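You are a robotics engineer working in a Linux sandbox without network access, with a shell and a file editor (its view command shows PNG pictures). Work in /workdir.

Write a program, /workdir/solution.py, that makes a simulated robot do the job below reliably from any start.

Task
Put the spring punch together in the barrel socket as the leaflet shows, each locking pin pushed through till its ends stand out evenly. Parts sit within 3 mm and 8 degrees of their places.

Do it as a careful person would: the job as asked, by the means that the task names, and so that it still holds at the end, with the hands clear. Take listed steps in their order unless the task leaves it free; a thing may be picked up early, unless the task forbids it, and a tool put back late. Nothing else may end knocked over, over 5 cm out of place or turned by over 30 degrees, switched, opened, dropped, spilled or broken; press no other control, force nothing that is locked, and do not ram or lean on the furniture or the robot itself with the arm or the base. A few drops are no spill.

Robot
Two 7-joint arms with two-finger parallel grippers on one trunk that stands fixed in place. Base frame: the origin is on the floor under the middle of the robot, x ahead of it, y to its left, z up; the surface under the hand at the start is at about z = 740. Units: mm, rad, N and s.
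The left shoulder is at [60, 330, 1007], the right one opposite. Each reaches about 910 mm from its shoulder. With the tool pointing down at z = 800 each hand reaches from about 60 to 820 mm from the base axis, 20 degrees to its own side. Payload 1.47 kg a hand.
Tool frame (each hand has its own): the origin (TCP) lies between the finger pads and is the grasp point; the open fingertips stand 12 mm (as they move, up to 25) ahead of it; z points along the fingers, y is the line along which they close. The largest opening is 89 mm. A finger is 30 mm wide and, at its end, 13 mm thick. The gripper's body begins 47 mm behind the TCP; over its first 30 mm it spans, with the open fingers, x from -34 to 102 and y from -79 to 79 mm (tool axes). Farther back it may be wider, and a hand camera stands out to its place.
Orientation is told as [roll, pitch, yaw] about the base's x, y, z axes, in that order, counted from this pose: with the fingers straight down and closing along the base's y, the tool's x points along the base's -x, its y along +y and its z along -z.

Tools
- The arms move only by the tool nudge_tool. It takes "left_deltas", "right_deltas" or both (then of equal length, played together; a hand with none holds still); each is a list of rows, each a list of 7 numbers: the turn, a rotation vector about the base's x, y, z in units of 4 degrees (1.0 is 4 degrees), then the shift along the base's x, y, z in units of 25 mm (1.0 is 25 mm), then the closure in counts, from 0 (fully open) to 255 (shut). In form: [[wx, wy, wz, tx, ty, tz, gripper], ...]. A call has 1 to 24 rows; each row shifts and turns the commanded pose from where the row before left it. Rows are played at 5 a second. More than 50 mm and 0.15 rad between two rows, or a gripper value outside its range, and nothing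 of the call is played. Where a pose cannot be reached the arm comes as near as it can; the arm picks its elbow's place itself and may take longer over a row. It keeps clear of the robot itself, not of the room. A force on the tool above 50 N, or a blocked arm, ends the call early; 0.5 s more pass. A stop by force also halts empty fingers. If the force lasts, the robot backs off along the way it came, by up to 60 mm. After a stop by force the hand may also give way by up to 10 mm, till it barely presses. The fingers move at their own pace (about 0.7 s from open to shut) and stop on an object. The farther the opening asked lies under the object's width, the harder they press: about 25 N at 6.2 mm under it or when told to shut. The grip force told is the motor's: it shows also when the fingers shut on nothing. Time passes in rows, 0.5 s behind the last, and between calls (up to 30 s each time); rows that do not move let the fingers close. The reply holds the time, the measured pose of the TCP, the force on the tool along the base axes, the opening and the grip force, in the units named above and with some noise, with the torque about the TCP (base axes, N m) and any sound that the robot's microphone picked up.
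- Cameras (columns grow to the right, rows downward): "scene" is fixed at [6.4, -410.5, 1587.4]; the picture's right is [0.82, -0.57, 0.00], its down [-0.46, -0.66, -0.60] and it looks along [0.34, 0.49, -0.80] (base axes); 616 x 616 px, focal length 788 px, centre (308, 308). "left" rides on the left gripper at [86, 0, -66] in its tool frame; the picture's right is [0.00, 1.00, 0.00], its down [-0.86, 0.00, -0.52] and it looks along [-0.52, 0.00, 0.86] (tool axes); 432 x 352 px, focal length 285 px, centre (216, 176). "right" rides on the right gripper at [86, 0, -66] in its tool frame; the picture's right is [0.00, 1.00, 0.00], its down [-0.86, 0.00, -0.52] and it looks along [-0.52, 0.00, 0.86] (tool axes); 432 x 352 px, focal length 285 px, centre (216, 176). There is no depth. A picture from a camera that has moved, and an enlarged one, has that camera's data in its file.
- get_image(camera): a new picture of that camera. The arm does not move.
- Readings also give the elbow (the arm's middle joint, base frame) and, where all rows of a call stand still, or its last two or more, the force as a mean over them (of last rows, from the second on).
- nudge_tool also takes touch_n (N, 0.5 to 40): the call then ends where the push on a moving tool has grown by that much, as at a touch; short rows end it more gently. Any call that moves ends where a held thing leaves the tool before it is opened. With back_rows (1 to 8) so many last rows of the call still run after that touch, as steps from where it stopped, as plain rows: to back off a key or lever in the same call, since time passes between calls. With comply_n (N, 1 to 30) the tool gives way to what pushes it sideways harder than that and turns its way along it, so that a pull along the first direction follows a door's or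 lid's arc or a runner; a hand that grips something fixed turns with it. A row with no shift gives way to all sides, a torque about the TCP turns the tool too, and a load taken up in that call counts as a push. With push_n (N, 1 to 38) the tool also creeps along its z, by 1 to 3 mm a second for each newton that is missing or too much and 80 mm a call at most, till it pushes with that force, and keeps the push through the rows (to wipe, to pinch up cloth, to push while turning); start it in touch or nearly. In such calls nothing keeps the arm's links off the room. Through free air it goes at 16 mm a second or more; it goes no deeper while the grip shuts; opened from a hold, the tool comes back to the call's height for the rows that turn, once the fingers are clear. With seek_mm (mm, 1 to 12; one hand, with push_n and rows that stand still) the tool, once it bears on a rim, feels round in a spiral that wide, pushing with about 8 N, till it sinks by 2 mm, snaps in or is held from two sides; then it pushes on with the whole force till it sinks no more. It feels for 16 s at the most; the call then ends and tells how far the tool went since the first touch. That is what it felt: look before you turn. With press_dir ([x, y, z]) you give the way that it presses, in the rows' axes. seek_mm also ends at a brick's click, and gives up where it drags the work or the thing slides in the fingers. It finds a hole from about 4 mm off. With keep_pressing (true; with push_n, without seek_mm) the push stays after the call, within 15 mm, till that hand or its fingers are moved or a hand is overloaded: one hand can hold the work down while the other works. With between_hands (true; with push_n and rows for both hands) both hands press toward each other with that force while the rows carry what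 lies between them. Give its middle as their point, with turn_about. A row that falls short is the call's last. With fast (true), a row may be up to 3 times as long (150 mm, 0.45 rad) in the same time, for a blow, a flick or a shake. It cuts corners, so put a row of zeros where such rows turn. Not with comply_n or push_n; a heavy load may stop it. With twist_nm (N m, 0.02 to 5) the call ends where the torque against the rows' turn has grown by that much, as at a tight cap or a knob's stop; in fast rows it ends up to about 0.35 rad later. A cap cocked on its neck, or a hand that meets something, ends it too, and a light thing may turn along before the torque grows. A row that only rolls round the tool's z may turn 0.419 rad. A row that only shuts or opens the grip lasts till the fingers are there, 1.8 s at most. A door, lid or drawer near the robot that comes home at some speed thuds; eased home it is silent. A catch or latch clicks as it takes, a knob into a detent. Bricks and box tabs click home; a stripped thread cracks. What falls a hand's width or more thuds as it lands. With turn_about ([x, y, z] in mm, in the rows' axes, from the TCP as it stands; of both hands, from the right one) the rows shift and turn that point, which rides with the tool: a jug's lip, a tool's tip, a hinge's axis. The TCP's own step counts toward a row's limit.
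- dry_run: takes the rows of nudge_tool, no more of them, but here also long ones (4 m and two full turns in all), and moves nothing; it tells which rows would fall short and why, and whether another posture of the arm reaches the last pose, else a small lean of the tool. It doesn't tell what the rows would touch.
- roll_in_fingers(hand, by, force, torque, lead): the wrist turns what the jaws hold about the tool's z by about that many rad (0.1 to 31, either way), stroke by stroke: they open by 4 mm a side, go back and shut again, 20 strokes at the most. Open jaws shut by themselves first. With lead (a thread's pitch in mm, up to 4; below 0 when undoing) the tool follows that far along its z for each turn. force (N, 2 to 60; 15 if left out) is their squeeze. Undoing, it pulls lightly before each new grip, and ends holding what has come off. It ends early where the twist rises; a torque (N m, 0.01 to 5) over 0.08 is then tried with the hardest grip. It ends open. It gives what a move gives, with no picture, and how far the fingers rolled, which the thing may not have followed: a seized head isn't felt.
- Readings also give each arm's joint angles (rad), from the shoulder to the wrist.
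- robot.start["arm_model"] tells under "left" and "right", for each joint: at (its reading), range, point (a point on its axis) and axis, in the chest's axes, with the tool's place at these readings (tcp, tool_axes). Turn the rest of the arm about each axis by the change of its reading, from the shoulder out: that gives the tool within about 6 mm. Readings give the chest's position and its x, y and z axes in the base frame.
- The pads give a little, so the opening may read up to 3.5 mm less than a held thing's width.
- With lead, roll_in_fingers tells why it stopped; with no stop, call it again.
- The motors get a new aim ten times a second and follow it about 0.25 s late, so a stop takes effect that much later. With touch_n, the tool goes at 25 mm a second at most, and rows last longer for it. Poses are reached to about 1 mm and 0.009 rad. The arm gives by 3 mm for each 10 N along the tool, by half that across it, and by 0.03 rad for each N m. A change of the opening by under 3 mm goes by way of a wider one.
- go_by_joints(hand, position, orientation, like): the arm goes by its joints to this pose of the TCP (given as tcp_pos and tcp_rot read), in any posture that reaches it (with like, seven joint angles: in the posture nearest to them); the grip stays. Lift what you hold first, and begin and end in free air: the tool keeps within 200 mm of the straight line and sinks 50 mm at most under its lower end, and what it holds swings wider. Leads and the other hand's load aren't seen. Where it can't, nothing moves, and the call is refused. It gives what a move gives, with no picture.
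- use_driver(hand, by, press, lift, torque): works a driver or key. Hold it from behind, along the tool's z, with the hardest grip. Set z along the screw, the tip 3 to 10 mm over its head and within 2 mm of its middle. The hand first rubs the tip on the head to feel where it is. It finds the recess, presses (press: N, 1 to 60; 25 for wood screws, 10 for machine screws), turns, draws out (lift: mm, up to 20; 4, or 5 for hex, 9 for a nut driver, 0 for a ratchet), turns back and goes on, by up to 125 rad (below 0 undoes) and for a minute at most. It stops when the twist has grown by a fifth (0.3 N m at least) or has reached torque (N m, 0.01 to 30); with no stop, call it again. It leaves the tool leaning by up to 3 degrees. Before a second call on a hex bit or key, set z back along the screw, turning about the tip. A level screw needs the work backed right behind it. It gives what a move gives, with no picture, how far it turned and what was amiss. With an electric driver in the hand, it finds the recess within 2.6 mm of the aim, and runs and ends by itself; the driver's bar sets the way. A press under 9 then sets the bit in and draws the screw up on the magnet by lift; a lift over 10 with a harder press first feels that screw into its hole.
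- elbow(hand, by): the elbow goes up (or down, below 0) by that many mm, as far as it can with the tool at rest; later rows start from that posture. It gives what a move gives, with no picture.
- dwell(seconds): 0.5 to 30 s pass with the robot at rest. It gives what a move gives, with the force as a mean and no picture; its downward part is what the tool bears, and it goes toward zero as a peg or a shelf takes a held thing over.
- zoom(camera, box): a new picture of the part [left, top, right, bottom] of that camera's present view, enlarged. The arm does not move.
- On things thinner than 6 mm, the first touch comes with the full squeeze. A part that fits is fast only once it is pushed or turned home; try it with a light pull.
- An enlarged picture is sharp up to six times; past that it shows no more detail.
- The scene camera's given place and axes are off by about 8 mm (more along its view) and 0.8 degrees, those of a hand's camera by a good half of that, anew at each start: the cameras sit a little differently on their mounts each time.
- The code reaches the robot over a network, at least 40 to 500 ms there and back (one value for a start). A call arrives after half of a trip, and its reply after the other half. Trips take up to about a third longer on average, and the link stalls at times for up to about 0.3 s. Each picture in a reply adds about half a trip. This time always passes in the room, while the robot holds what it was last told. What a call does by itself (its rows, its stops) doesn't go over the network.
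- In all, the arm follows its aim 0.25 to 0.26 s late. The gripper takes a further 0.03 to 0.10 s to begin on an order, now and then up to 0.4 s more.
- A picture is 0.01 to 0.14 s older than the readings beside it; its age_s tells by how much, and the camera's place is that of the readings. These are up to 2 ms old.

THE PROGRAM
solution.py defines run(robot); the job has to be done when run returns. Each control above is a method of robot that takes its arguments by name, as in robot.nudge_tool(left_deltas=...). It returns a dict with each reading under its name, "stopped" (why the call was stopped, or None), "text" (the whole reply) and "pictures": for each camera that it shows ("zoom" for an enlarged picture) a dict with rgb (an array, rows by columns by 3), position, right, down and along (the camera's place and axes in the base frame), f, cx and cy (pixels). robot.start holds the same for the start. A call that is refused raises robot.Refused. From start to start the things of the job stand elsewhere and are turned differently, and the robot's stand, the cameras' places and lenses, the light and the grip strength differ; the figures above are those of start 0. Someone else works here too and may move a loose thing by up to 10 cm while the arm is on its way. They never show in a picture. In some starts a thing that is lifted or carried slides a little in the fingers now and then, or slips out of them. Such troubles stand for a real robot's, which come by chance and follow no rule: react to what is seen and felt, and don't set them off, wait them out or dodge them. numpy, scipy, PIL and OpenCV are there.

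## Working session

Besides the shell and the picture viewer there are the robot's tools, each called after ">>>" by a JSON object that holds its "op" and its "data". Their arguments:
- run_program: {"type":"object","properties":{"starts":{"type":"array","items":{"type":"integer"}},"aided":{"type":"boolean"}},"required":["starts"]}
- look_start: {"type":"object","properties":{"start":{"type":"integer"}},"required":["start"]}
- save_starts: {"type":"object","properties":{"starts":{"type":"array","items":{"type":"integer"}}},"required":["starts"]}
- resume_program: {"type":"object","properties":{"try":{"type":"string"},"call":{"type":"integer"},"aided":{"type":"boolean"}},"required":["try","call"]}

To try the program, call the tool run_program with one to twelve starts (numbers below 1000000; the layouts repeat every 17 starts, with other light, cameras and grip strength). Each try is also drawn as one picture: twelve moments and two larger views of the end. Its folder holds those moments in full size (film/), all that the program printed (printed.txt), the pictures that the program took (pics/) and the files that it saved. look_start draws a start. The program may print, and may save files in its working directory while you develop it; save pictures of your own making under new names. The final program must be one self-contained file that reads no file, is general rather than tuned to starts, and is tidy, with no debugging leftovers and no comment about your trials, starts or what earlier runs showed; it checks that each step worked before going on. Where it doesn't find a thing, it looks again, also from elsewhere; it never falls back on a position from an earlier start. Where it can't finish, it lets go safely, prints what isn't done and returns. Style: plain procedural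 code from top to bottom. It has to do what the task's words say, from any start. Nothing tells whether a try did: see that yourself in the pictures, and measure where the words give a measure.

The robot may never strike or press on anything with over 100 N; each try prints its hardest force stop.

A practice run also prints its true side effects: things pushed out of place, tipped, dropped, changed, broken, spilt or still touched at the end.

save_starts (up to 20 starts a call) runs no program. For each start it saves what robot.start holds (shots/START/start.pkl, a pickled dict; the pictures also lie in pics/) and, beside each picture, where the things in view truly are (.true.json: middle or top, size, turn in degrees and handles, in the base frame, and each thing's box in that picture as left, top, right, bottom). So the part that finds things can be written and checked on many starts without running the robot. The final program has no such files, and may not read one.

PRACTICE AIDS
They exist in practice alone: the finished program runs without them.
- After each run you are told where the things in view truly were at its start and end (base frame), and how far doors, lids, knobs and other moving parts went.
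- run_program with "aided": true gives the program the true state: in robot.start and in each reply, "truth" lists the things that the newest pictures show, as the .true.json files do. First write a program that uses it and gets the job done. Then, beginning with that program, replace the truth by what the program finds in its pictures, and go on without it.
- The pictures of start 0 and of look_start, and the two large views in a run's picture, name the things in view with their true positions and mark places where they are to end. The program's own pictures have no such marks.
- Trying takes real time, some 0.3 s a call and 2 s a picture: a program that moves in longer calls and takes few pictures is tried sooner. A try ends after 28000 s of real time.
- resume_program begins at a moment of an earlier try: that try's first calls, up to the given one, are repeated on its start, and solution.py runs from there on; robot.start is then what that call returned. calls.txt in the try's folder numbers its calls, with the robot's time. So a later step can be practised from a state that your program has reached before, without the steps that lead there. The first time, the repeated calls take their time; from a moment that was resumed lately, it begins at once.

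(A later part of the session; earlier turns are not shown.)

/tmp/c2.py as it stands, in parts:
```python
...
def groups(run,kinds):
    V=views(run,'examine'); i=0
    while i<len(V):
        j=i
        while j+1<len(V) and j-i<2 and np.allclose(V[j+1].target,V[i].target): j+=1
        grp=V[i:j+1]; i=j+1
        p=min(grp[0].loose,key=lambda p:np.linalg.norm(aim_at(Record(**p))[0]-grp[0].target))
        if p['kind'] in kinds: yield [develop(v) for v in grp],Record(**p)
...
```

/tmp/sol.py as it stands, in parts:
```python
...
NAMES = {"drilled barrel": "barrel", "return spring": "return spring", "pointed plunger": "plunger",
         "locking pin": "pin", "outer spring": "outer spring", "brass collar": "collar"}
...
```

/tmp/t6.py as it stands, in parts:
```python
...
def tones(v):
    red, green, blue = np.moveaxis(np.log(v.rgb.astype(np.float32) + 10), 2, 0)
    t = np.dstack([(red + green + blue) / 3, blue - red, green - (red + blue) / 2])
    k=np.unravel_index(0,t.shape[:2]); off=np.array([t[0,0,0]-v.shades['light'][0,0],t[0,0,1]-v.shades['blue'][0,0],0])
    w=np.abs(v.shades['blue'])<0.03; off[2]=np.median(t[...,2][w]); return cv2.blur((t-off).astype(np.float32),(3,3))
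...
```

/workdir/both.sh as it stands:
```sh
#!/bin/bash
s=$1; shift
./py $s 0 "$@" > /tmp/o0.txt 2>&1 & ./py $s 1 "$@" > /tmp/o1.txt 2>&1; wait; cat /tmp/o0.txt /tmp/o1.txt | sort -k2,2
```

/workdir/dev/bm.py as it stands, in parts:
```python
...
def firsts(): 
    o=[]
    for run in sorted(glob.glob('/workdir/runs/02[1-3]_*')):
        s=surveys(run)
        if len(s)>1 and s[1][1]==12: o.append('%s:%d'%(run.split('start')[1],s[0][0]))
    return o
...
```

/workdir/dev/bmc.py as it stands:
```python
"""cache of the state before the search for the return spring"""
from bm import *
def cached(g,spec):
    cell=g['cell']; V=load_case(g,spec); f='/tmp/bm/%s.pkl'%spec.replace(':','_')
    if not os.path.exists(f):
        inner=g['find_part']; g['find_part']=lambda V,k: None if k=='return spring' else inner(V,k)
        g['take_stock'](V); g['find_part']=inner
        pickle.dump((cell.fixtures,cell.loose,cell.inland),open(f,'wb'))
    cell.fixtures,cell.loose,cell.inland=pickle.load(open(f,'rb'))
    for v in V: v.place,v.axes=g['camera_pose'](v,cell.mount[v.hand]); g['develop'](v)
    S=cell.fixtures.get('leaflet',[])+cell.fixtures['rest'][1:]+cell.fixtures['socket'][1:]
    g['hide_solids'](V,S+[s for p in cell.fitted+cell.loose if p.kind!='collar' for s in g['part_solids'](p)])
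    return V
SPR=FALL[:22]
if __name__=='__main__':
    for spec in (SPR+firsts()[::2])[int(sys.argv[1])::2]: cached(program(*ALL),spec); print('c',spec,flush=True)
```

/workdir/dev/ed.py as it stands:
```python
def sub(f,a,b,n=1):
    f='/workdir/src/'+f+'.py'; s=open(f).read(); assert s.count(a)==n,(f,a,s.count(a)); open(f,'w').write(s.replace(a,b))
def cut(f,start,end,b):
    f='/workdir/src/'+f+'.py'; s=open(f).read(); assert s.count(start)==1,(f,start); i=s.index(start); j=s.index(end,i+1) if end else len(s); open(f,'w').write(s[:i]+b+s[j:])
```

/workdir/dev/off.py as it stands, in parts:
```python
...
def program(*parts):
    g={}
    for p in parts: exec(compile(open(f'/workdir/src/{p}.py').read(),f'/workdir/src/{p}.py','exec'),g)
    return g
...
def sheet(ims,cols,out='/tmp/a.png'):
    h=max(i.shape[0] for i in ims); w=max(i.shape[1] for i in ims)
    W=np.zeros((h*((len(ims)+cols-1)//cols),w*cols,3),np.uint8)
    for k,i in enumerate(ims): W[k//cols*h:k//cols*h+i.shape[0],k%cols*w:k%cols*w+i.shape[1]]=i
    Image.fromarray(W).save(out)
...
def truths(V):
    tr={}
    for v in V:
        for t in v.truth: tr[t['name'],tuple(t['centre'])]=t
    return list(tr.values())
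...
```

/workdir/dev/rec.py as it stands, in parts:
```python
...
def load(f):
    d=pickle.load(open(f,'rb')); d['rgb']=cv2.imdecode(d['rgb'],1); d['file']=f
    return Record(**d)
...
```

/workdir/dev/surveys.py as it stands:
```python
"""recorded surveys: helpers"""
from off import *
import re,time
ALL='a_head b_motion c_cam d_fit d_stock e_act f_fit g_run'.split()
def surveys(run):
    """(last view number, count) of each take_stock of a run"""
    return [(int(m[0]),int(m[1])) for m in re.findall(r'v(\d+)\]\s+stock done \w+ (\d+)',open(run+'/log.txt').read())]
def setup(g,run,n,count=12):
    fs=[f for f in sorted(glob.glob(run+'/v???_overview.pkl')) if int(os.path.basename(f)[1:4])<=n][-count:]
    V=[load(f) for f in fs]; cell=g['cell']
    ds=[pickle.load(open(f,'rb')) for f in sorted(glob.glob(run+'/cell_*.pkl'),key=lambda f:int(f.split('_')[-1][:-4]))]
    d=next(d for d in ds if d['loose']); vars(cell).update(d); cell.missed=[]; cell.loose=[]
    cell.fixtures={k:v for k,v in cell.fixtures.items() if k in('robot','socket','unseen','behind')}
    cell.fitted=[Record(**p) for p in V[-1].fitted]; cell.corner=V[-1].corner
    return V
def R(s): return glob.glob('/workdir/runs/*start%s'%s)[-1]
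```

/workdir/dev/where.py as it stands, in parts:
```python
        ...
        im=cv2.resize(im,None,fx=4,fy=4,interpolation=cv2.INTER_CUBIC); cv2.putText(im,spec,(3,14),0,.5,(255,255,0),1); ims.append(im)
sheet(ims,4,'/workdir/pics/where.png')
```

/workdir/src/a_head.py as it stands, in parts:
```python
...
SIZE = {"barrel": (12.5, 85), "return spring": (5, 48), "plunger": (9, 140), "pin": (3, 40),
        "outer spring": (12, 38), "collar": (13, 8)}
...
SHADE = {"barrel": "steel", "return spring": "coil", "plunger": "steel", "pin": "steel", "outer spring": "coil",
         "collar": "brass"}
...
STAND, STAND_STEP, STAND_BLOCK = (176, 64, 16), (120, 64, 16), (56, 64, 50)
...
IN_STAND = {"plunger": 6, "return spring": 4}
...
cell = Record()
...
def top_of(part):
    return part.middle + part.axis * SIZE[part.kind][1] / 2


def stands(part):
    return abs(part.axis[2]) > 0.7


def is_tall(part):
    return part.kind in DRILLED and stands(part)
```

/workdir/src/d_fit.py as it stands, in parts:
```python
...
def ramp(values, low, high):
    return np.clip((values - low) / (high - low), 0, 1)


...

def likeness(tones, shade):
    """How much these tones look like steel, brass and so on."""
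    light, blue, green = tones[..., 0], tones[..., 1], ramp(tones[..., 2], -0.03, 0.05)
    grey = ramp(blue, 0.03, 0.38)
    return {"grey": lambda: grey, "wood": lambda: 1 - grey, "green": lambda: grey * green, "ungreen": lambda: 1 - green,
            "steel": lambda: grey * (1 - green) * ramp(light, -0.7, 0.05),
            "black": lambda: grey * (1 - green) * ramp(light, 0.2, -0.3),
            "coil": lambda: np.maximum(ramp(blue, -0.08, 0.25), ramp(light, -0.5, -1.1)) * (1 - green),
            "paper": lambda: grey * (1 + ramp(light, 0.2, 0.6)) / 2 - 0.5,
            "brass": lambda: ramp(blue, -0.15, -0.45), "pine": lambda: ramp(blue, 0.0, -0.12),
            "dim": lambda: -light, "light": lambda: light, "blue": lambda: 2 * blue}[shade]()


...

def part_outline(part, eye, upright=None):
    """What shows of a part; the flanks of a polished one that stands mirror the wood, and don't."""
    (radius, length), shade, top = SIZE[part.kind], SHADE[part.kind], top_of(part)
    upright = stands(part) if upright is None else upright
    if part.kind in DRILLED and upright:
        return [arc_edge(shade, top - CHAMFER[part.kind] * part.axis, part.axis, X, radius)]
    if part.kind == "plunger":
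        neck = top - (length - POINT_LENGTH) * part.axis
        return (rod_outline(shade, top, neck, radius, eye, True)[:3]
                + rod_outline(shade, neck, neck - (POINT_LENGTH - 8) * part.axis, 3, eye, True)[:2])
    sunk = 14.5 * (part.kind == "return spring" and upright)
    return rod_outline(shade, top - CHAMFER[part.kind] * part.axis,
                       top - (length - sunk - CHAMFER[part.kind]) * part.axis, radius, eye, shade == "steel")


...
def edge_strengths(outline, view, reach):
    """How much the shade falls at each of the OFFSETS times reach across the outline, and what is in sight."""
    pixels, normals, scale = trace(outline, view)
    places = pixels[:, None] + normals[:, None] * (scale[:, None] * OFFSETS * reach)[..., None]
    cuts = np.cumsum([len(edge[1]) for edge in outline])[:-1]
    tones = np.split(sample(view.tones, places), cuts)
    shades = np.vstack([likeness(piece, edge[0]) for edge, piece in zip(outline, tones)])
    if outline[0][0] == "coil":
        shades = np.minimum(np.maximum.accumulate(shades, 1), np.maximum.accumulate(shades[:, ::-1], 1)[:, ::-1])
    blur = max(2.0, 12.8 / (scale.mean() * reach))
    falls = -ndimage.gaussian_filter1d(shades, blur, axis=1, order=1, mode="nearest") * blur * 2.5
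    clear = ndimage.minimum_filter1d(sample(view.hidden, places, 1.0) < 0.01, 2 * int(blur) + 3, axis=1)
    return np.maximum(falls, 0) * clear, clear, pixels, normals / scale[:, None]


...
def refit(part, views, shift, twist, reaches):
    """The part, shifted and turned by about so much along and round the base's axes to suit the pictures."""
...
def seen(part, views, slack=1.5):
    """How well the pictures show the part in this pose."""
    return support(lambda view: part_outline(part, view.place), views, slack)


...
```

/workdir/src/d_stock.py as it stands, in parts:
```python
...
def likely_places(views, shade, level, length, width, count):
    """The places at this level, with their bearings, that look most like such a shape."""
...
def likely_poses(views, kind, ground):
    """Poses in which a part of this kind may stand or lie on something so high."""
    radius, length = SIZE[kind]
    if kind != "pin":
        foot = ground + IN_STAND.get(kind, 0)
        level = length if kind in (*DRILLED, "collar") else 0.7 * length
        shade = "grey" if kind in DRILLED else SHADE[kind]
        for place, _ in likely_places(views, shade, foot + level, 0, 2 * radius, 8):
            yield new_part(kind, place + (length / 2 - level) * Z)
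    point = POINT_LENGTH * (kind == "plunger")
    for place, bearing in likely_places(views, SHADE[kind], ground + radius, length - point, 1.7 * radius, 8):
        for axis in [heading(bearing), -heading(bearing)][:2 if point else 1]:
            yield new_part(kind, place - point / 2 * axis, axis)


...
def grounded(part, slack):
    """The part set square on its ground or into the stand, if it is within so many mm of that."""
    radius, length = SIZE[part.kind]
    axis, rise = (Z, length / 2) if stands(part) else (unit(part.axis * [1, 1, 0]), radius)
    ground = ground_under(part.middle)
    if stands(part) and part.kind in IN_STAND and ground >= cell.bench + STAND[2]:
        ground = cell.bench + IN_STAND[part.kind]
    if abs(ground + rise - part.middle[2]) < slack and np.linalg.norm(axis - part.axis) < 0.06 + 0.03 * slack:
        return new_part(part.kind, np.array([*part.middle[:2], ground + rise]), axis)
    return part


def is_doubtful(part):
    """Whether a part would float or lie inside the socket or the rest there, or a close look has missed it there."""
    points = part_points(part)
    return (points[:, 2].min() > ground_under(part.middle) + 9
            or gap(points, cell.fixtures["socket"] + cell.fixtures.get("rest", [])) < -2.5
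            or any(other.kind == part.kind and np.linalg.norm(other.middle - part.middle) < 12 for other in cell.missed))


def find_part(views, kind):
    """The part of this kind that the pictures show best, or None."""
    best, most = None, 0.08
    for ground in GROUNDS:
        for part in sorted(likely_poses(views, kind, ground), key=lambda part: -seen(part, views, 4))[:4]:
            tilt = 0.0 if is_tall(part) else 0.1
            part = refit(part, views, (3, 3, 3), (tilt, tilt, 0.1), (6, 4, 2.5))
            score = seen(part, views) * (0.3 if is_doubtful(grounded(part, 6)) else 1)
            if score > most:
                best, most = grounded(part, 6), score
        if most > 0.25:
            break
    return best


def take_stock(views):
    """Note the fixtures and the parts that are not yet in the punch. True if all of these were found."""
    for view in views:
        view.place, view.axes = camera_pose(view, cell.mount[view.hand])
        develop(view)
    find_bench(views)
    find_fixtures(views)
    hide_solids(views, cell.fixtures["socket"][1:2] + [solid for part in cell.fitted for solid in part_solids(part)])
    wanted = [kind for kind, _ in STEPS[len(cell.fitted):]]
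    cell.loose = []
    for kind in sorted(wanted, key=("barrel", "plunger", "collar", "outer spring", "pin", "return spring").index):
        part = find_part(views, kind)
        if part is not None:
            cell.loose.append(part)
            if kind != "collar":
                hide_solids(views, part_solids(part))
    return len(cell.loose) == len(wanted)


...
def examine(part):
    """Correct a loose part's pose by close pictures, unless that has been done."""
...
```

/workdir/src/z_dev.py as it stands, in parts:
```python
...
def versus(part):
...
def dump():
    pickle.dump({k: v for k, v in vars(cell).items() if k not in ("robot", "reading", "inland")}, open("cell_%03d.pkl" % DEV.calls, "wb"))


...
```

```bash
cd /workdir; cat > dev/cands.py <<'E'
from bmc import *
out={}
for spec in (SPR+firsts()[::2])[int(sys.argv[1])::2]:
    g=program(*ALL); V=cached(g,spec); tr=truths(V); cell=g['cell']; C=[]
    if not any(NAMES.get(t['name'])=='return spring' for t in tr): tr.append(dict(name='return spring',centre=[324.0,160.0,754.0],tilt=115))
    for ground in g['GROUNDS']:
        L=list(g['likely_poses'](V,'return spring',ground))
        for rank,part in enumerate(sorted(L,key=lambda p:-g['seen'](p,V,4))[:5]):
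            tilt=0.1 if g['stands'](part) else 0.25
            p=g['refit'](part,V,(3,3,3),(tilt,tilt,0.1),(6,4,2.5))
            sc=[]
            for v in V:
                falls,clear=g['edge_strengths'](g['part_outline'](p,v.place),v,4.5)[:2]
                st=np.sort(np.where(clear[:,24],falls[:,19:30].max(axis=1),0.08))
                sc.append((st[:len(st)//2].mean(),clear[:,24].mean(),falls[:,19:30].max(axis=1)[clear[:,24]].mean() if clear[:,24].any() else 0))
            C.append(dict(ground=ground,rank=rank,middle=p.middle,axis=p.axis,err=np.linalg.norm(versus(p,tr)[0]),sc=np.array(sc),doubt=g['is_doubtful'](g['grounded'](p,6)),
                     ttilt=versus(p,tr)[1]['tilt']))
    out[spec]=C
pickle.dump(out,open('/tmp/bm/cands%s.pk'%sys.argv[1],'wb'))
E
time T=1500 ./both.sh dev/cands.py
cat > dev/cands2.py <<'E'
import pickle,numpy as np
np.set_printoptions(precision=2,suppress=True,linewidth=200)
D={**pickle.load(open('/tmp/bm/cands0.pk','rb')),**pickle.load(open('/tmp/bm/cands1.pk','rb'))}
def good(c): return c['err']<6 and abs(np.degrees(np.arccos(abs(c['axis'][2])))-min(c['ttilt'],180-c['ttilt']))<15
def S(c): return np.sort(c['sc'][:,0]*(c['sc'][:,1]>.25))[::-1]
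def vis(c): return np.sort(c['sc'][c['sc'][:,1]>.6,0])[::-1]
F={'best2':lambda c:np.sqrt(S(c)[0]*S(c)[1]),'top4':lambda c:S(c)[:4].mean(),'4th':lambda c:S(c)[3],'top6':lambda c:S(c)[:6].mean(),
   'meanvis':lambda c:vis(c).sum()/(len(vis(c))+1),'median':lambda c:np.median(np.r_[vis(c),0])}
for spec in sorted(D):
    C=D[spec]; o=''
    for n,f in F.items():
        t=max([f(c) for c in C if good(c)],default=0); w=max([c for c in C if not good(c) and c['err']>12],key=lambda c:f(c)*(.3 if c['doubt'] else 1))
        fw=f(w)*(.3 if w['doubt'] else 1)
        o+=' %s %.2f/%.2f%s'%(n,t,fw,'!' if t<fw else ' ')
    print('%-8s'%spec,o,w['middle'].round(),'%.0f'%np.degrees(np.arccos(abs(w['axis'][2]))),[(c['ground'],c['rank']) for c in C if good(c)])
E
./py dev/cands2.py
```

```text
140:12    best2 0.34/0.20  top4 0.32/0.15  4th 0.28/0.07  top6 0.28/0.11  meanvis 0.23/0.08  median 0.26/0.05  [573. 150. 752.] 84 [(0, 0), (8, 0)]
144:12    best2 0.44/0.31  top4 0.39/0.23  4th 0.35/0.12  top6 0.37/0.18  meanvis 0.28/0.14  median 0.31/0.08  [363. 109. 780.] 3 [(0, 0), (8, 0)]
146:12    best2 0.48/0.09  top4 0.45/0.08  4th 0.41/0.08  top6 0.42/0.06  meanvis 0.31/0.05  median 0.36/0.06  [415.  31. 753.] 88 [(0, 0), (8, 0)]
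149:12    best2 0.51/0.07  top4 0.46/0.04  4th 0.42/0.02  top6 0.34/0.03  meanvis 0.34/0.03  median 0.43/0.02  [399. -12. 746.] 85 [(0, 0), (8, 0)]
153:12    best2 0.50/0.25  top4 0.47/0.14  4th 0.44/0.06  top6 0.42/0.09  meanvis 0.31/0.08  median 0.36/0.04  [412. 141. 766.] 6 [(0, 0), (8, 0)]
155:12    best2 0.50/0.12  top4 0.46/0.06  4th 0.41/0.04  top6 0.41/0.04  meanvis 0.34/0.03  median 0.38/0.01  [ 354. -260.  792.] 76 [(0, 0), (8, 0)]
158:12    best2 0.62/0.12  top4 0.55/0.08  4th 0.44/0.05  top6 0.50/0.05  meanvis 0.42/0.04  median 0.44/0.02  [ 351. -109.  754.] 88 [(0, 0), (8, 0)]
160:12    best2 0.51/0.17  top4 0.43/0.09  4th 0.28/0.02  top6 0.32/0.06  meanvis 0.25/0.05  median 0.19/0.02  [ 361. -224.  765.] 10 [(0, 0), (8, 0)]
164:12    best2 0.57/0.06  top4 0.53/0.06  4th 0.49/0.04  top6 0.51/0.05  meanvis 0.40/0.03  median 0.48/0.03  [ 346. -117.  753.] 85 [(0, 0), (8, 0)]
168:12    best2 0.49/0.36  top4 0.41/0.23  4th 0.34/0.06  top6 0.37/0.17  meanvis 0.28/0.12  median 0.32/0.05  [376.  93. 783.] 3 [(0, 0), (8, 0)]
170:57    best2 0.06/0.09! top4 0.06/0.08! 4th 0.06/0.07! top6 0.06/0.08! meanvis 0.04/0.06! median 0.05/0.07! [ 287. -151.  750.] 82 [(8, 1), (16, 1)]
170:73    best2 0.06/0.09! top4 0.06/0.08! 4th 0.05/0.07! top6 0.05/0.08! meanvis 0.03/0.07! median 0.04/0.08! [ 288. -151.  751.] 80 [(8, 3), (16, 3)]
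170:89    best2 0.07/0.08! top4 0.06/0.04  4th 0.04/0.02  top6 0.05/0.03  meanvis 0.04/0.02  median 0.04/0.02  [ 288. -151.  749.] 84 [(16, 0)]
171:12    best2 0.43/0.27  top4 0.38/0.19  4th 0.32/0.06  top6 0.35/0.14  meanvis 0.28/0.10  median 0.31/0.06  [283. 101. 783.] 5 [(0, 0), (8, 0)]
171:59    best2 0.44/0.12  top4 0.40/0.08  4th 0.35/0.03  top6 0.37/0.06  meanvis 0.26/0.04  median 0.32/0.02  [331.  82. 753.] 85 [(0, 0)]
173:56    best2 0.36/0.17  top4 0.30/0.14  4th 0.27/0.07  top6 0.25/0.10  meanvis 0.17/0.06  median 0.17/0.06  [ 288. -268.  748.] 89 [(8, 0), (16, 0), (30, 2)]
174:12    best2 0.39/0.16  top4 0.37/0.12  4th 0.33/0.07  top6 0.30/0.08  meanvis 0.23/0.06  median 0.26/0.04  [279. 147. 784.] 3 [(0, 0), (8, 0)]
174:55    best2 0.09/0.10! top4 0.08/0.09! 4th 0.08/0.06  top6 0.08/0.08  meanvis 0.06/0.07! median 0.08/0.08! [ 287. -170.  749.] 87 [(0, 0), (8, 1)]
174:71    best2 0.09/0.06  top4 0.08/0.04  4th 0.07/0.03  top6 0.08/0.04  meanvis 0.05/0.03  median 0.06/0.03  [ 288. -170.  747.] 87 [(0, 1), (8, 0)]
175:81    best2 0.12/0.06  top4 0.10/0.04  4th 0.08/0.02  top6 0.09/0.03  meanvis 0.07/0.02  median 0.08/0.02  [472.  77. 753.] 88 [(0, 0), (8, 0)]
175:97    best2 0.13/0.07  top4 0.12/0.06  4th 0.10/0.06  top6 0.11/0.06  meanvis 0.08/0.03  median 0.09/0.03  [712. 326. 769.] 3 [(0, 0), (8, 0)]
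176:12    best2 0.62/0.09  top4 0.52/0.07  4th 0.40/0.04  top6 0.40/0.05  meanvis 0.39/0.04  median 0.42/0.01  [ 427. -473.  745.] 90 [(0, 0), (8, 0)]
176:66    best2 0.52/0.11  top4 0.46/0.09  4th 0.38/0.08  top6 0.42/0.08  meanvis 0.32/0.07  median 0.36/0.07  [ 290. -169.  748.] 88 [(0, 0), (8, 0)]
177:80    best2 0.10/0.05  top4 0.09/0.04  4th 0.07/0.03  top6 0.08/0.03  meanvis 0.05/0.02  median 0.05/0.01  [411. 146. 752.] 74 [(0, 0), (8, 0)]
177:96    best2 0.11/0.06  top4 0.10/0.04  4th 0.08/0.01  top6 0.08/0.03  meanvis 0.06/0.02  median 0.06/0.02  [736. 376. 769.] 4 [(0, 0), (8, 0)]
178:12    best2 0.59/0.10  top4 0.55/0.08  4th 0.51/0.05  top6 0.52/0.06  meanvis 0.40/0.04  median 0.46/0.02  [402. 151. 754.] 89 [(0, 0), (8, 0)]
178:55    best2 0.24/0.11  top4 0.20/0.08  4th 0.13/0.07  top6 0.17/0.07  meanvis 0.14/0.04  median 0.12/0.03  [400.  90. 754.] 86 [(8, 0), (16, 0)]
178:71    best2 0.15/0.11  top4 0.14/0.10  4th 0.13/0.07  top6 0.12/0.08  meanvis 0.11/0.05  median 0.13/0.04  [398. 107. 772.] 5 [(8, 0), (16, 0)]
179:57    best2 0.33/0.31  top4 0.27/0.23  4th 0.23/0.08  top6 0.23/0.16  meanvis 0.18/0.10  median 0.19/0.06  [ 289. -270.  751.] 78 [(8, 0), (16, 0), (30, 3)]
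179:73    best2 0.24/0.16  top4 0.21/0.13  4th 0.17/0.08  top6 0.19/0.09  meanvis 0.16/0.06  median 0.16/0.05  [380.  40. 744.] 82 [(8, 0), (16, 0), (30, 0)]
180:12    best2 0.55/0.08  top4 0.53/0.06  4th 0.50/0.04  top6 0.51/0.04  meanvis 0.35/0.02  median 0.48/0.01  [414.  45. 760.] 81 [(0, 0), (8, 0)]
180:55    best2 0.39/0.12  top4 0.30/0.10  4th 0.20/0.08  top6 0.27/0.08  meanvis 0.22/0.06  median 0.20/0.05  [410.  67. 768.] 2 [(8, 0), (16, 0), (30, 0)]
180:71    best2 0.30/0.22  top4 0.23/0.14  4th 0.16/0.04  top6 0.18/0.10  meanvis 0.14/0.06  median 0.12/0.02  [ 289. -271.  747.] 90 [(16, 0)]
182:101   best2 0.50/0.46  top4 0.41/0.24  4th 0.21/0.05  top6 0.32/0.16  meanvis 0.27/0.16  median 0.21/0.05  [348.  50. 787.] 4 [(50, 0)]
182:69    best2 0.47/0.50! top4 0.42/0.26  4th 0.35/0.09  top6 0.31/0.17  meanvis 0.33/0.20  median 0.38/0.09  [350.  50. 786.] 3 [(50, 0)]
182:85    best2 0.47/0.43  top4 0.42/0.25  4th 0.28/0.05  top6 0.36/0.18  meanvis 0.31/0.15  median 0.28/0.05  [352.  51. 789.] 4 [(50, 0)]
184:24    best2 0.42/0.27  top4 0.38/0.22  4th 0.33/0.07  top6 0.34/0.16  meanvis 0.25/0.10  median 0.26/0.08  [ 537. -101.  748.] 89 [(0, 0), (8, 0)]
184:71    best2 0.39/0.08  top4 0.36/0.07  4th 0.30/0.06  top6 0.32/0.07  meanvis 0.23/0.05  median 0.24/0.05  [ 614. -102.  750.] 86 [(0, 0), (8, 0)]
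real	4m44.297s
user	9m6.543s
sys	0m4.515s
```

```bash
cd /workdir; cat > dev/coilmap.py <<'E'
from bmc import *
ims=[]
for spec in sys.argv[1:]:
    g=program(*ALL); V=cached(g,spec); tr=[t for t in truths(V) if NAMES.get(t['name'])=='return spring']
    c=np.array(tr[0]['centre'] if tr else [324,160,754],float)
    V=sorted(V,key=lambda v:np.linalg.norm(g['project'](v,c)-v.centre))[:3:2]
    for v in V:
        p=tuple(map(float,g['project'](v,c))); up=lambda im:cv2.resize(cv2.getRectSubPix(im,(70,70),p),None,fx=4,fy=4,interpolation=cv2.INTER_CUBIC)
        gr=lambda a:up(np.dstack([np.clip(a*255,0,255).astype(np.uint8)]*3))
        im=up(v.rgb); cv2.putText(im,spec,(3,14),0,.5,(255,255,0),1)
        ims+=[im,gr(g['likeness'](v.tones,'coil')*(1-.7*v.hidden)),gr(.5+v.tones[...,0]*.6)]
sheet(ims,6,'/workdir/pics/where.png')
E
./py dev/coilmap.py 170:73 174:55 175:81 177:80 178:71 180:71
```

```text
(no output)
```

View /workdir/pics/where.png

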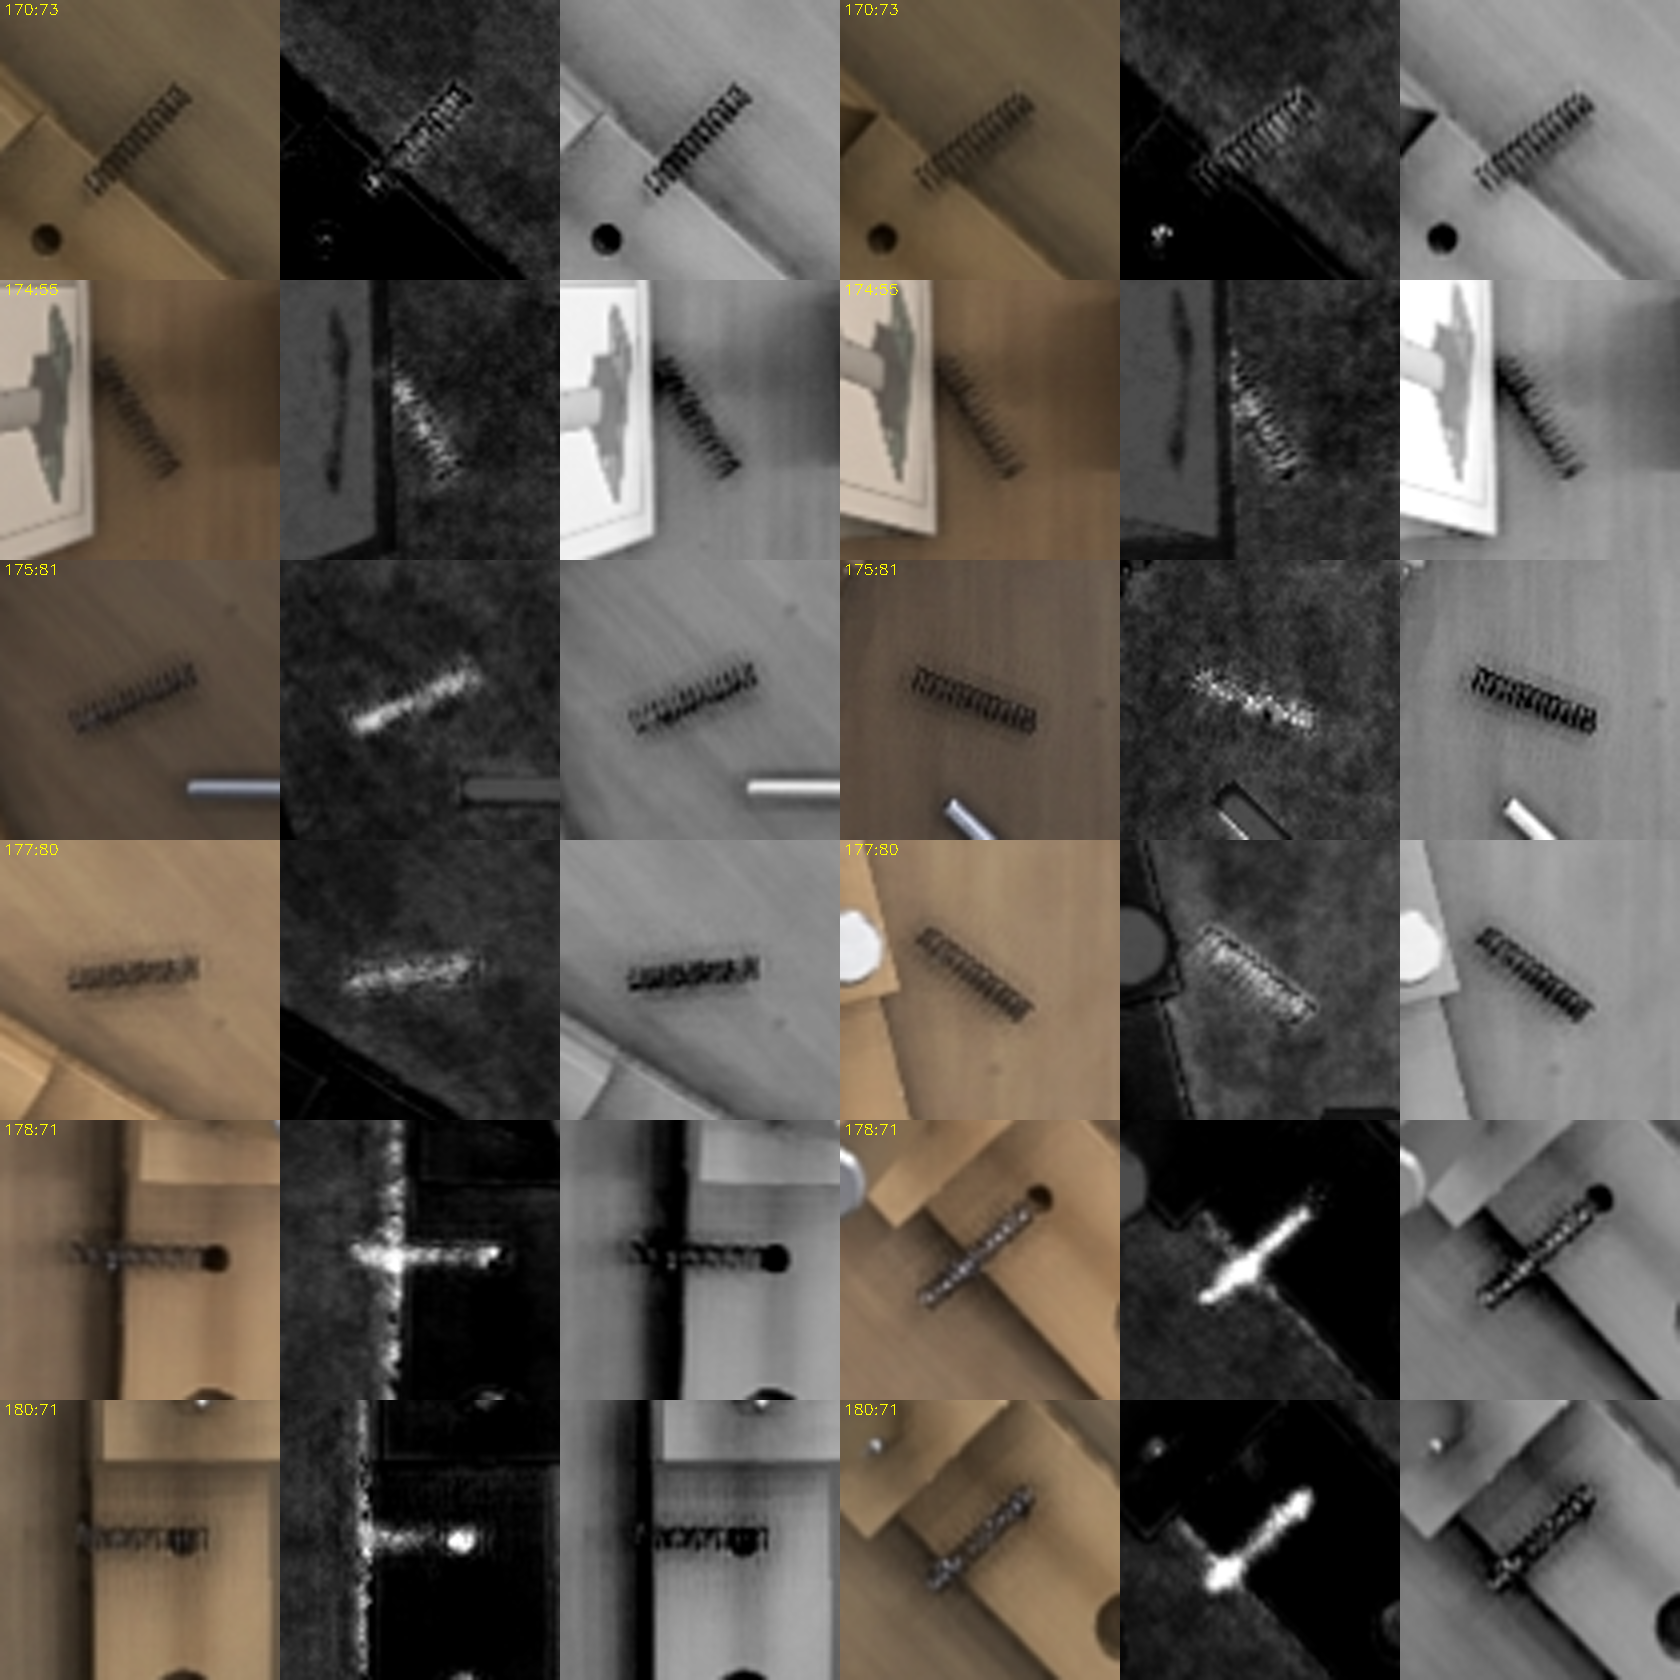

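```bash
cd /workdir; grep -h "stock outer.*tilt [6-9][0-9]/\|examine outer.*tilt [6-9][0-9]/\|examine return.*tilt [6-9][0-9]/\|last look.*spring.*tilt [6-9][0-9]/" runs/023*/log.txt | cut -c1-150 | head -30
cat > dev/cands3.py <<'E'
from bmc import *
D={**pickle.load(open('/tmp/bm/cands0.pk','rb')),**pickle.load(open('/tmp/bm/cands1.pk','rb'))}
def good(c): return c['err']<6 and abs(np.degrees(np.arccos(abs(c['axis'][2])))-min(c['ttilt'],180-c['ttilt']))<15
for spec in [s for s in SPR if s[:3] in('170','173','174','175','177','178','179','180')][int(sys.argv[1])::2]:
    g=program(*ALL); V=cached(g,spec); old=g['likeness']; ramp=g['ramp']; o=''
    W={'old':lambda t:old(t,'coil'),'dim':lambda t:-1.5*t[...,0],'dimblue':lambda t:-1.2*t[...,0]+t[...,1],'max':lambda t:np.maximum(old(t,'coil'),ramp(-t[...,0],0,.7)),
       'ramp':lambda t:ramp(t[...,1]-t[...,0],-.3,.6)*old(t,'ungreen')}
    for n,w in W.items():
        g['likeness']=lambda t,s:w(t); T=[0];Fa=[(0,0)]
        for c in D[spec]:
            if abs(c['axis'][2])>.7 or c['rank']>2 and not good(c): continue
            p=g['new_part']('return spring',c['middle'],c['axis'])
            if good(c): p=g['refit'](p,V,(2,2,2),(.1,.1,.05),(2.5,))
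            sc=np.sort([g['support'](lambda v:g['part_outline'](p,v.place),[v]) for v in V])[-4:].mean()
            if good(c): T.append(sc)
            elif c['err']>15: Fa.append((sc*(.3 if c['doubt'] else 1),list(c['middle'].round())))
        o+=' %s %.2f/%.2f'%(n,max(T),max(Fa)[0])
    print('c',spec,o,np.array(max(Fa)[1]),flush=True)
E
./both.sh dev/cands3.py
```

```text
[267 t413 v59]    examine return spring at [376.   39.4 760.9] err [ 1.   0.4 -0.1] tilt 89/90 yaw err -179.5 0.27
[277 t429 v60]    last look left return spring at [375.5  37.1 760.9] err [ 0.5 -1.9 -0.1] tilt 89/90 yaw err -178.5 0.32
[892 t1360 v189]    stock outer spring at [ 350.2 -280.   749.8] err [154.2 -81.   -2.2] tilt 86/90 yaw err -86.7 0.08
[522 t761 v116]    examine return spring at [341.5 109.3 745. ] err [0.5 0.3 0. ] tilt 90/90 yaw err 0.3 0.34
[531 t772 v117]    last look right return spring at [341.7 109.  745. ] err [0.7 0.  0. ] tilt 90/90 yaw err 0.5 0.25
[418 t646 v106]    examine return spring at [390.6 108.8 761.4] err [0.6 0.8 0.4] tilt 88/90 yaw err -177.6 0.22
[428 t660 v107]    last look left return spring at [390.5 110.4 761.4] err [0.5 2.4 0.4] tilt 88/90 yaw err -176.8 0.26
[313 t466 v76]    examine return spring at [363.1  47.5 758.8] err [ 0.1  0.5 -2.2] tilt 89/90 yaw err -178.6 0.18
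[373 t565 v92]    examine return spring at [363.2  46.4 759.9] err [ 0.2 -0.6 -1.1] tilt 87/90 yaw err 179.0 0.26
[373 t565 v92]    examine return spring at [363.2  46.4 759.9] err [ 0.2 -0.6 -1.1] tilt 87/90 yaw err 179.0 0.26
[383 t582 v93]    last look left return spring at [364.1  45.8 759.9] err [ 1.1 -1.2 -1.1] tilt 87/90 yaw err 179.8 0.32
[407 t614 v96]    examine return spring at [427.7 190.  745. ] err [ 0.7 -0.   0. ] tilt 90/90 yaw err 0.5 0.3
[416 t626 v97]    last look left return spring at [428.2 189.3 745. ] err [ 1.2 -0.7  0. ] tilt 90/90 yaw err 1.1 0.28
[249 t470 v58]    examine return spring at [391.   69.2 758.4] err [-1.   1.2 -2.6] tilt 89/90 yaw err 178.3 0.14
[307 t586 v74]    examine return spring at [391.7  67.7 754.8] err [-0.3 -0.3 -6.2] tilt 89/90 yaw err 177.6 0.18
[423 t816 v106]    examine return spring at [392.5  67.8 757. ] err [ 0.5 -0.2 -4. ] tilt 89/90 yaw err 179.2 0.22
[501 t970 v126]    examine return spring at [393.8  67.7 756.1] err [ 1.8 -0.3 -4.9] tilt 87/90 yaw err 178.7 0.18
[559 t1080 v142]    examine return spring at [392.4  67.9 755.8] err [ 0.4 -0.1 -5.2] tilt 90/90 yaw err 175.8 0.22
[1078 t1855 v229]    stock outer spring at [ 599.2 -130.7  750.2] err [ 792.2 -220.7  738.2] tilt 89/90 yaw err 75.6 0.08
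c 170:57  old 0.06/0.08 dim 0.52/0.10 dimblue 0.33/0.10 max 0.27/0.08 ramp 0.13/0.08 [ 288. -170.  750.]
c 170:73  old 0.06/0.08 dim 0.46/0.10 dimblue 0.30/0.10 max 0.27/0.08 ramp 0.10/0.08 [ 288. -151.  751.]
c 170:89  old 0.06/0.02 dim 0.60/0.02 dimblue 0.37/0.02 max 0.26/0.02 ramp 0.13/0.02 [347. -16. 750.]
c 173:56  old 0.31/0.07 dim 0.36/0.11 dimblue 0.29/0.09 max 0.28/0.09 ramp 0.27/0.07 [ 288. -268.  748.]
c 174:55  old 0.08/0.09 dim 0.13/0.10 dimblue 0.12/0.09 max 0.12/0.09 ramp 0.11/0.09 [ 287. -170.  749.]
c 174:71  old 0.08/0.04 dim 0.13/0.07 dimblue 0.13/0.05 max 0.13/0.05 ramp 0.11/0.08 [312.  52. 751.]
c 175:81  old 0.10/0.04 dim 0.51/0.10 dimblue 0.39/0.09 max 0.39/0.08 ramp 0.25/0.06 [476.  88. 752.]
c 175:97  old 0.12/0.03 dim 0.47/0.07 dimblue 0.38/0.06 max 0.37/0.05 ramp 0.26/0.05 [465.  60. 755.]
c 177:80  old 0.09/0.03 dim 0.41/0.07 dimblue 0.31/0.06 max 0.31/0.06 ramp 0.21/0.07 [401. 187. 752.]
c 177:96  old 0.10/0.03 dim 0.40/0.11 dimblue 0.30/0.08 max 0.30/0.09 ramp 0.21/0.07 [400. 188. 753.]
c 178:55  old 0.19/0.08 dim 0.13/0.13 dimblue 0.17/0.11 max 0.12/0.05 ramp 0.24/0.06 [400. 119. 745.]
c 178:71  old 0.14/0.01 dim 0.22/0.02 dimblue 0.21/0.02 max 0.08/0.01 ramp 0.22/0.01 [389. 115. 794.]
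c 179:57  old 0.27/0.02 dim 0.40/0.04 dimblue 0.35/0.04 max 0.20/0.03 ramp 0.27/0.03 [351.  37. 794.]
c 179:73  old 0.21/0.10 dim 0.38/0.11 dimblue 0.31/0.10 max 0.19/0.05 ramp 0.22/0.07 [381.  36. 755.]
c 180:55  old 0.30/0.04 dim 0.24/0.10 dimblue 0.27/0.08 max 0.20/0.05 ramp 0.29/0.06 [413.  75. 746.]
c 180:71  old 0.23/0.06 dim 0.23/0.11 dimblue 0.24/0.09 max 0.18/0.07 ramp 0.23/0.07 [414.  52. 748.]
```

```bash
cd /workdir; ./py - <<'E'
from ed import *
sub('d_fit','''            "paper": lambda''','''            "wire": lambda: blue - 1.2 * light,
            "paper": lambda''')
sub('d_fit','''    if outline[0][0] == "coil":''','''    if outline[0][0] in ("coil", "wire"):''')
sub('d_fit','''    (radius, length), shade, top = SIZE[part.kind], SHADE[part.kind], top_of(part)
    upright = stands(part) if upright is None else upright
''','''    upright = stands(part) if upright is None else upright
    (radius, length), shade, top = SIZE[part.kind], shade_of(part.kind, upright), top_of(part)
''')
sub('d_fit','''def part_outline(part''','''def shade_of(kind, upright):
    """What a part looks like; the bench shows through a spring that lies, and only its wire is dark."""
    return "wire" if SHADE[kind] == "coil" and not upright else SHADE[kind]


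def part_outline(part''')
sub('d_stock','''likely_places(views, SHADE[kind], ground + radius,''','''likely_places(views, shade_of(kind, False), ground + radius,''')
sub('d_stock','''    if stands(part) and part.kind in IN_STAND and ground >= cell.bench + STAND[2]:''','''    if stands(part) and part.kind in IN_STAND and part.middle[2] - rise < ground - 6:''')
sub('d_stock','''            tilt = 0.0 if is_tall(part) else 0.1
            part = refit(part, views, (3, 3, 3), (tilt, tilt, 0.1), (6, 4, 2.5))
            score = seen(part, views) * (0.3 if is_doubtful(grounded(part, 6)) else 1)
            if score > most:
                best, most = grounded(part, 6), score
        if most > 0.25:
''','''            tilt = 0.0 if is_tall(part) else 0.1 if stands(part) else 0.25
            part = refit(part, views, (3, 3, 3), (tilt, tilt, 0.1), (6, 4, 2.5))
            score = np.sort([seen(part, [view]) for view in views])[-4:].mean()
            score *= 0.3 if is_doubtful(grounded(part, 6)) else 1
            if score > most:
                best, most = grounded(part, 6), score
        if most > 0.28:
''')
sub('d_stock','cell.fixtures["socket"][1:2] +','cell.fixtures["socket"][1:] +')
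E
cat > dev/exam.py <<'E'
"""replay examine() on recorded close views of parts that lie or lean: ./py dev/exam.py 0|1 runs"""
from surveys import *
for run in sorted(sum([glob.glob('/workdir/runs/'+r) for r in sys.argv[2:]],[]))[int(sys.argv[1])::2]:
    g=program(*ALL); cell=g['cell']
    fs=sorted(glob.glob(run+'/v???_examine.pkl')); groups=[]
    for f in fs:
        v=load(f); v.n=int(os.path.basename(f)[1:4])
        if groups and groups[-1][-1].n==v.n-1 and np.allclose(groups[-1][-1].target,v.target) and len(groups[-1])<3: groups[-1].append(v)
        else: groups.append([v])
    for V in groups:
        P=[Record(**p) for p in V[0].loose]; part=min(P,key=lambda p:np.linalg.norm(g['aim_at'](p)[0]-V[0].target))
        if g['stands'](part) or part.kind=='pin': continue
        tr=truths(V); e0,t=versus(part,tr)
        if t is None or np.linalg.norm(e0)>30: continue
        last=max(n for n,c in surveys(run) if n<V[0].n); O=setup(g,run,last)
        for v in O: v.place,v.axes=g['camera_pose'](v,cell.mount[v.hand]); g['develop'](v)
        g['find_bench'](O); g['find_fixtures'](O)
        for v in V: g['develop'](v)
        g['close_views']=lambda p:V; part.examined=False
        try: g['examine'](part); r=''
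        except g['Setback'] as e: r=str(e)
        print('c',run[-3:],V[0].n,part.kind,e0.round(1),'->',versus(part,tr)[0].round(1),'tilt %.0f/%s'%(np.degrees(np.arccos(abs(part.axis[2]))),t['tilt']),'%.2f'%g['seen'](part,V),r,flush=True)
E
./both.sh dev/exam.py '023_*'
```

```text
c 173 57 return spring [ 0.2 -1.9  4. ] -> [1.2 0.5 0. ] tilt 90/90 0.69 
c 173 83 plunger [-1.1  0.2  0. ] -> [-0.7  1.1  0. ] tilt 90/90 0.48 
c 173 87 plunger [-0.9 -7.7  0. ] -> [-0.9 -0.7  0. ] tilt 90/90 0.45 
c 175 114 return spring [ 0.5 -2.1  0. ] -> [0.7 0.3 0. ] tilt 90/90 0.59 
c 178 104 return spring [-2.4 -1.4  4. ] -> [0.7 0.2 0. ] tilt 90/90 0.22 
c 178 130 plunger [  6.8   5.8 -21.6] -> [  6.8   5.8 -21.6] tilt 87/115 0.00 the plunger is not where it seemed to be
c 178 148 plunger [-0.8  1.8  4.9] -> [0.  2.3 1.9] tilt 66/115 0.47 
c 179 120 plunger [0.3 1.8 0. ] -> [0.3 1.4 0. ] tilt 90/90 0.48 
c 179 139 plunger [1.2 2.1 0. ] -> [0.  0.8 0. ] tilt 90/90 0.53 
c 179 74 return spring [ 0.6 -0.3 -2. ] -> [-0.2 -0.5 -3.3] tilt 88/90 0.36 
c 179 90 return spring [0.1 0.2 4. ] -> [ 0.4 -0.6  0. ] tilt 90/90 0.38 
c 179 94 return spring [0.1 1.2 0. ] -> [0.5 0.1 0. ] tilt 90/90 0.56 
c 180 104 return spring [ 3.7  0.8 -4.8] -> [0.6 1.3 0. ] tilt 90/90 0.35 
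c 180 124 return spring [ 3.2  0.6 -5.8] -> [ 3.6  0.5 -5. ] tilt 88/90 0.33 
c 180 140 return spring [ 2.   0.9 -6.2] -> [0.4 1.7 0. ] tilt 90/90 0.41 
c 180 56 return spring [ 3.1  0.3 -5.6] -> [ 2.1 -0.2 -4.7] tilt 86/90 0.34 
c 180 72 return spring [ 3.1  0.2 -8.6] -> [-1.3  0.7 -3.1] tilt 88/90 0.35 
```

```bash
cd /workdir; time T=1500 ./both.sh dev/bm.py fall
```

```text
ok  170:57  plu 0/0.76 col 1/0.76 out 1/0.34 pin 1/0.72 pin 2/0.70 ret 3/0.32  24s
ok  170:73  plu 0/0.75 col 1/0.63 out 1/0.32 pin 1/0.74 pin 2/0.69 ret 3/0.32  24s
ok  171:59  plu 1/0.71 col 2/0.73 out 0/0.38 pin 0/0.73 pin 1/0.70 ret 0/0.43  22s
ok  173:123  col 1/0.64 out 2/0.27 pin 2/0.74  25s
ok  173:56  plu 1/0.69 col 2/0.61 out 1/0.31 pin 1/0.75 pin 0/0.68 ret 1/0.35  22s
ok  173:82  plu 1/0.54 col 3/0.62 out 2/0.24 pin 1/0.72 pin 2/0.66  26s
ok  174:71  plu 1/0.72 col 1/0.60 out 2/0.28 pin 2/0.69 pin 2/0.62 ret 1/0.14  38s
ok  175:81  plu 0/0.72 col 2/0.71 out 2/0.47 pin 2/0.68 pin 1/0.67 ret 2/0.44  21s
ok  175:97  plu 1/0.70 col 2/0.82 out 1/0.48 pin 2/0.66 pin 1/0.71 ret 1/0.50  19s
ok  176:66  plu 1/0.72 col 2/0.57 out 2/0.39 pin 1/0.71 pin 2/0.63 ret 0/0.52  21s
ok  177:80  plu 1/0.70 col 3/0.67 out 1/0.37 pin 2/0.66 pin 2/0.64 ret 2/0.40  19s
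ok  177:96  plu 1/0.69 col 3/0.65 out 2/0.36 pin 2/0.64 pin 2/0.65 ret 2/0.39  20s
ok  179:119  plu 1/0.14 col 3/0.76 out 2/0.34 pin 2/0.72 pin 0/0.68  30s
ok  179:57  plu 1/0.73 col 2/0.65 out 2/0.38 pin 1/0.73 pin 0/0.69 ret 1/0.36  22s
ok  179:73  plu 0/0.71 col 2/0.62 out 1/0.44 pin 1/0.72 pin 1/0.67 ret 2/0.35  22s
ok  180:55  plu 1/0.69 col 1/0.65 out 1/0.40 pin 1/0.72 pin 1/0.59 ret 3/0.23  29s
ok  180:71  plu 1/0.71 col 1/0.73 out 1/0.36 pin 2/0.73 pin 1/0.64 ret 4/0.24  31s
ok  184:71  plu 1/0.68 col 1/0.68 out 2/0.32 pin 1/0.60 pin 2/0.57 ret 1/0.38  20s
BAD 170:89  plu 0/0.72 col 1/0.68 out 1/0.33 pin 2/0.70 pin 0/0.72 !ret 10/0.35[325. 163. 745.]t90[324.0, 160.0, 754.0]t115  21s
BAD 174:55  plu 1/0.71 col 1/0.59 out 2/0.28 pin 2/0.68 pin 2/0.59 !ret 129/0.15[308. 204. 753.]t87[390.0, 105.0, 745.0]t90  39s
BAD 178:129  !plu 13/0.48[385.  -3. 766.]t79[381.0, -9.0, 777.0]t115 col 1/0.67 out 1/0.42 pin 2/0.56 pin 1/0.55  16s
BAD 178:147  !plu 15/0.40[386.  -4. 764.]t78[381.0, -9.0, 777.0]t115 col 2/0.75 out 2/0.41 pin 1/0.57 pin 2/0.55  17s
BAD 178:55  plu 1/0.72 col 2/0.63 out 2/0.35 pin 2/0.57 pin 2/0.55 !ret 8/0.27[382. 108. 761.]t90[390.0, 108.0, 761.0]t90  29s
BAD 178:71  plu 1/0.68 col 1/0.69 out 2/0.43 pin 2/0.60 pin 1/0.60 !ret 7/0.26[383. 107. 761.]t90[390.0, 108.0, 761.0]t90  28s
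BAD 182:101  plu 0/0.72 col 2/0.70 out 1/0.41 pin 2/0.68 pin 3/0.62 !ret 11/0.42[350.  50. 803.]t3[350.0, 51.0, 814.0]t0  26s
BAD 182:69  plu 1/0.69 col 1/0.71 out 1/0.39 pin 1/0.69 pin 2/0.62 !ret 10/0.50[350.  50. 804.]t2[350.0, 51.0, 814.0]t0  24s
BAD 182:85  plu 0/0.67 col 1/0.68 out 0/0.41 pin 1/0.68 pin 2/0.60 !ret 10/0.53[350.  51. 804.]t1[350.0, 51.0, 814.0]t0  25s
real	5m44.184s
user	10m52.661s
sys	0m10.985s
```

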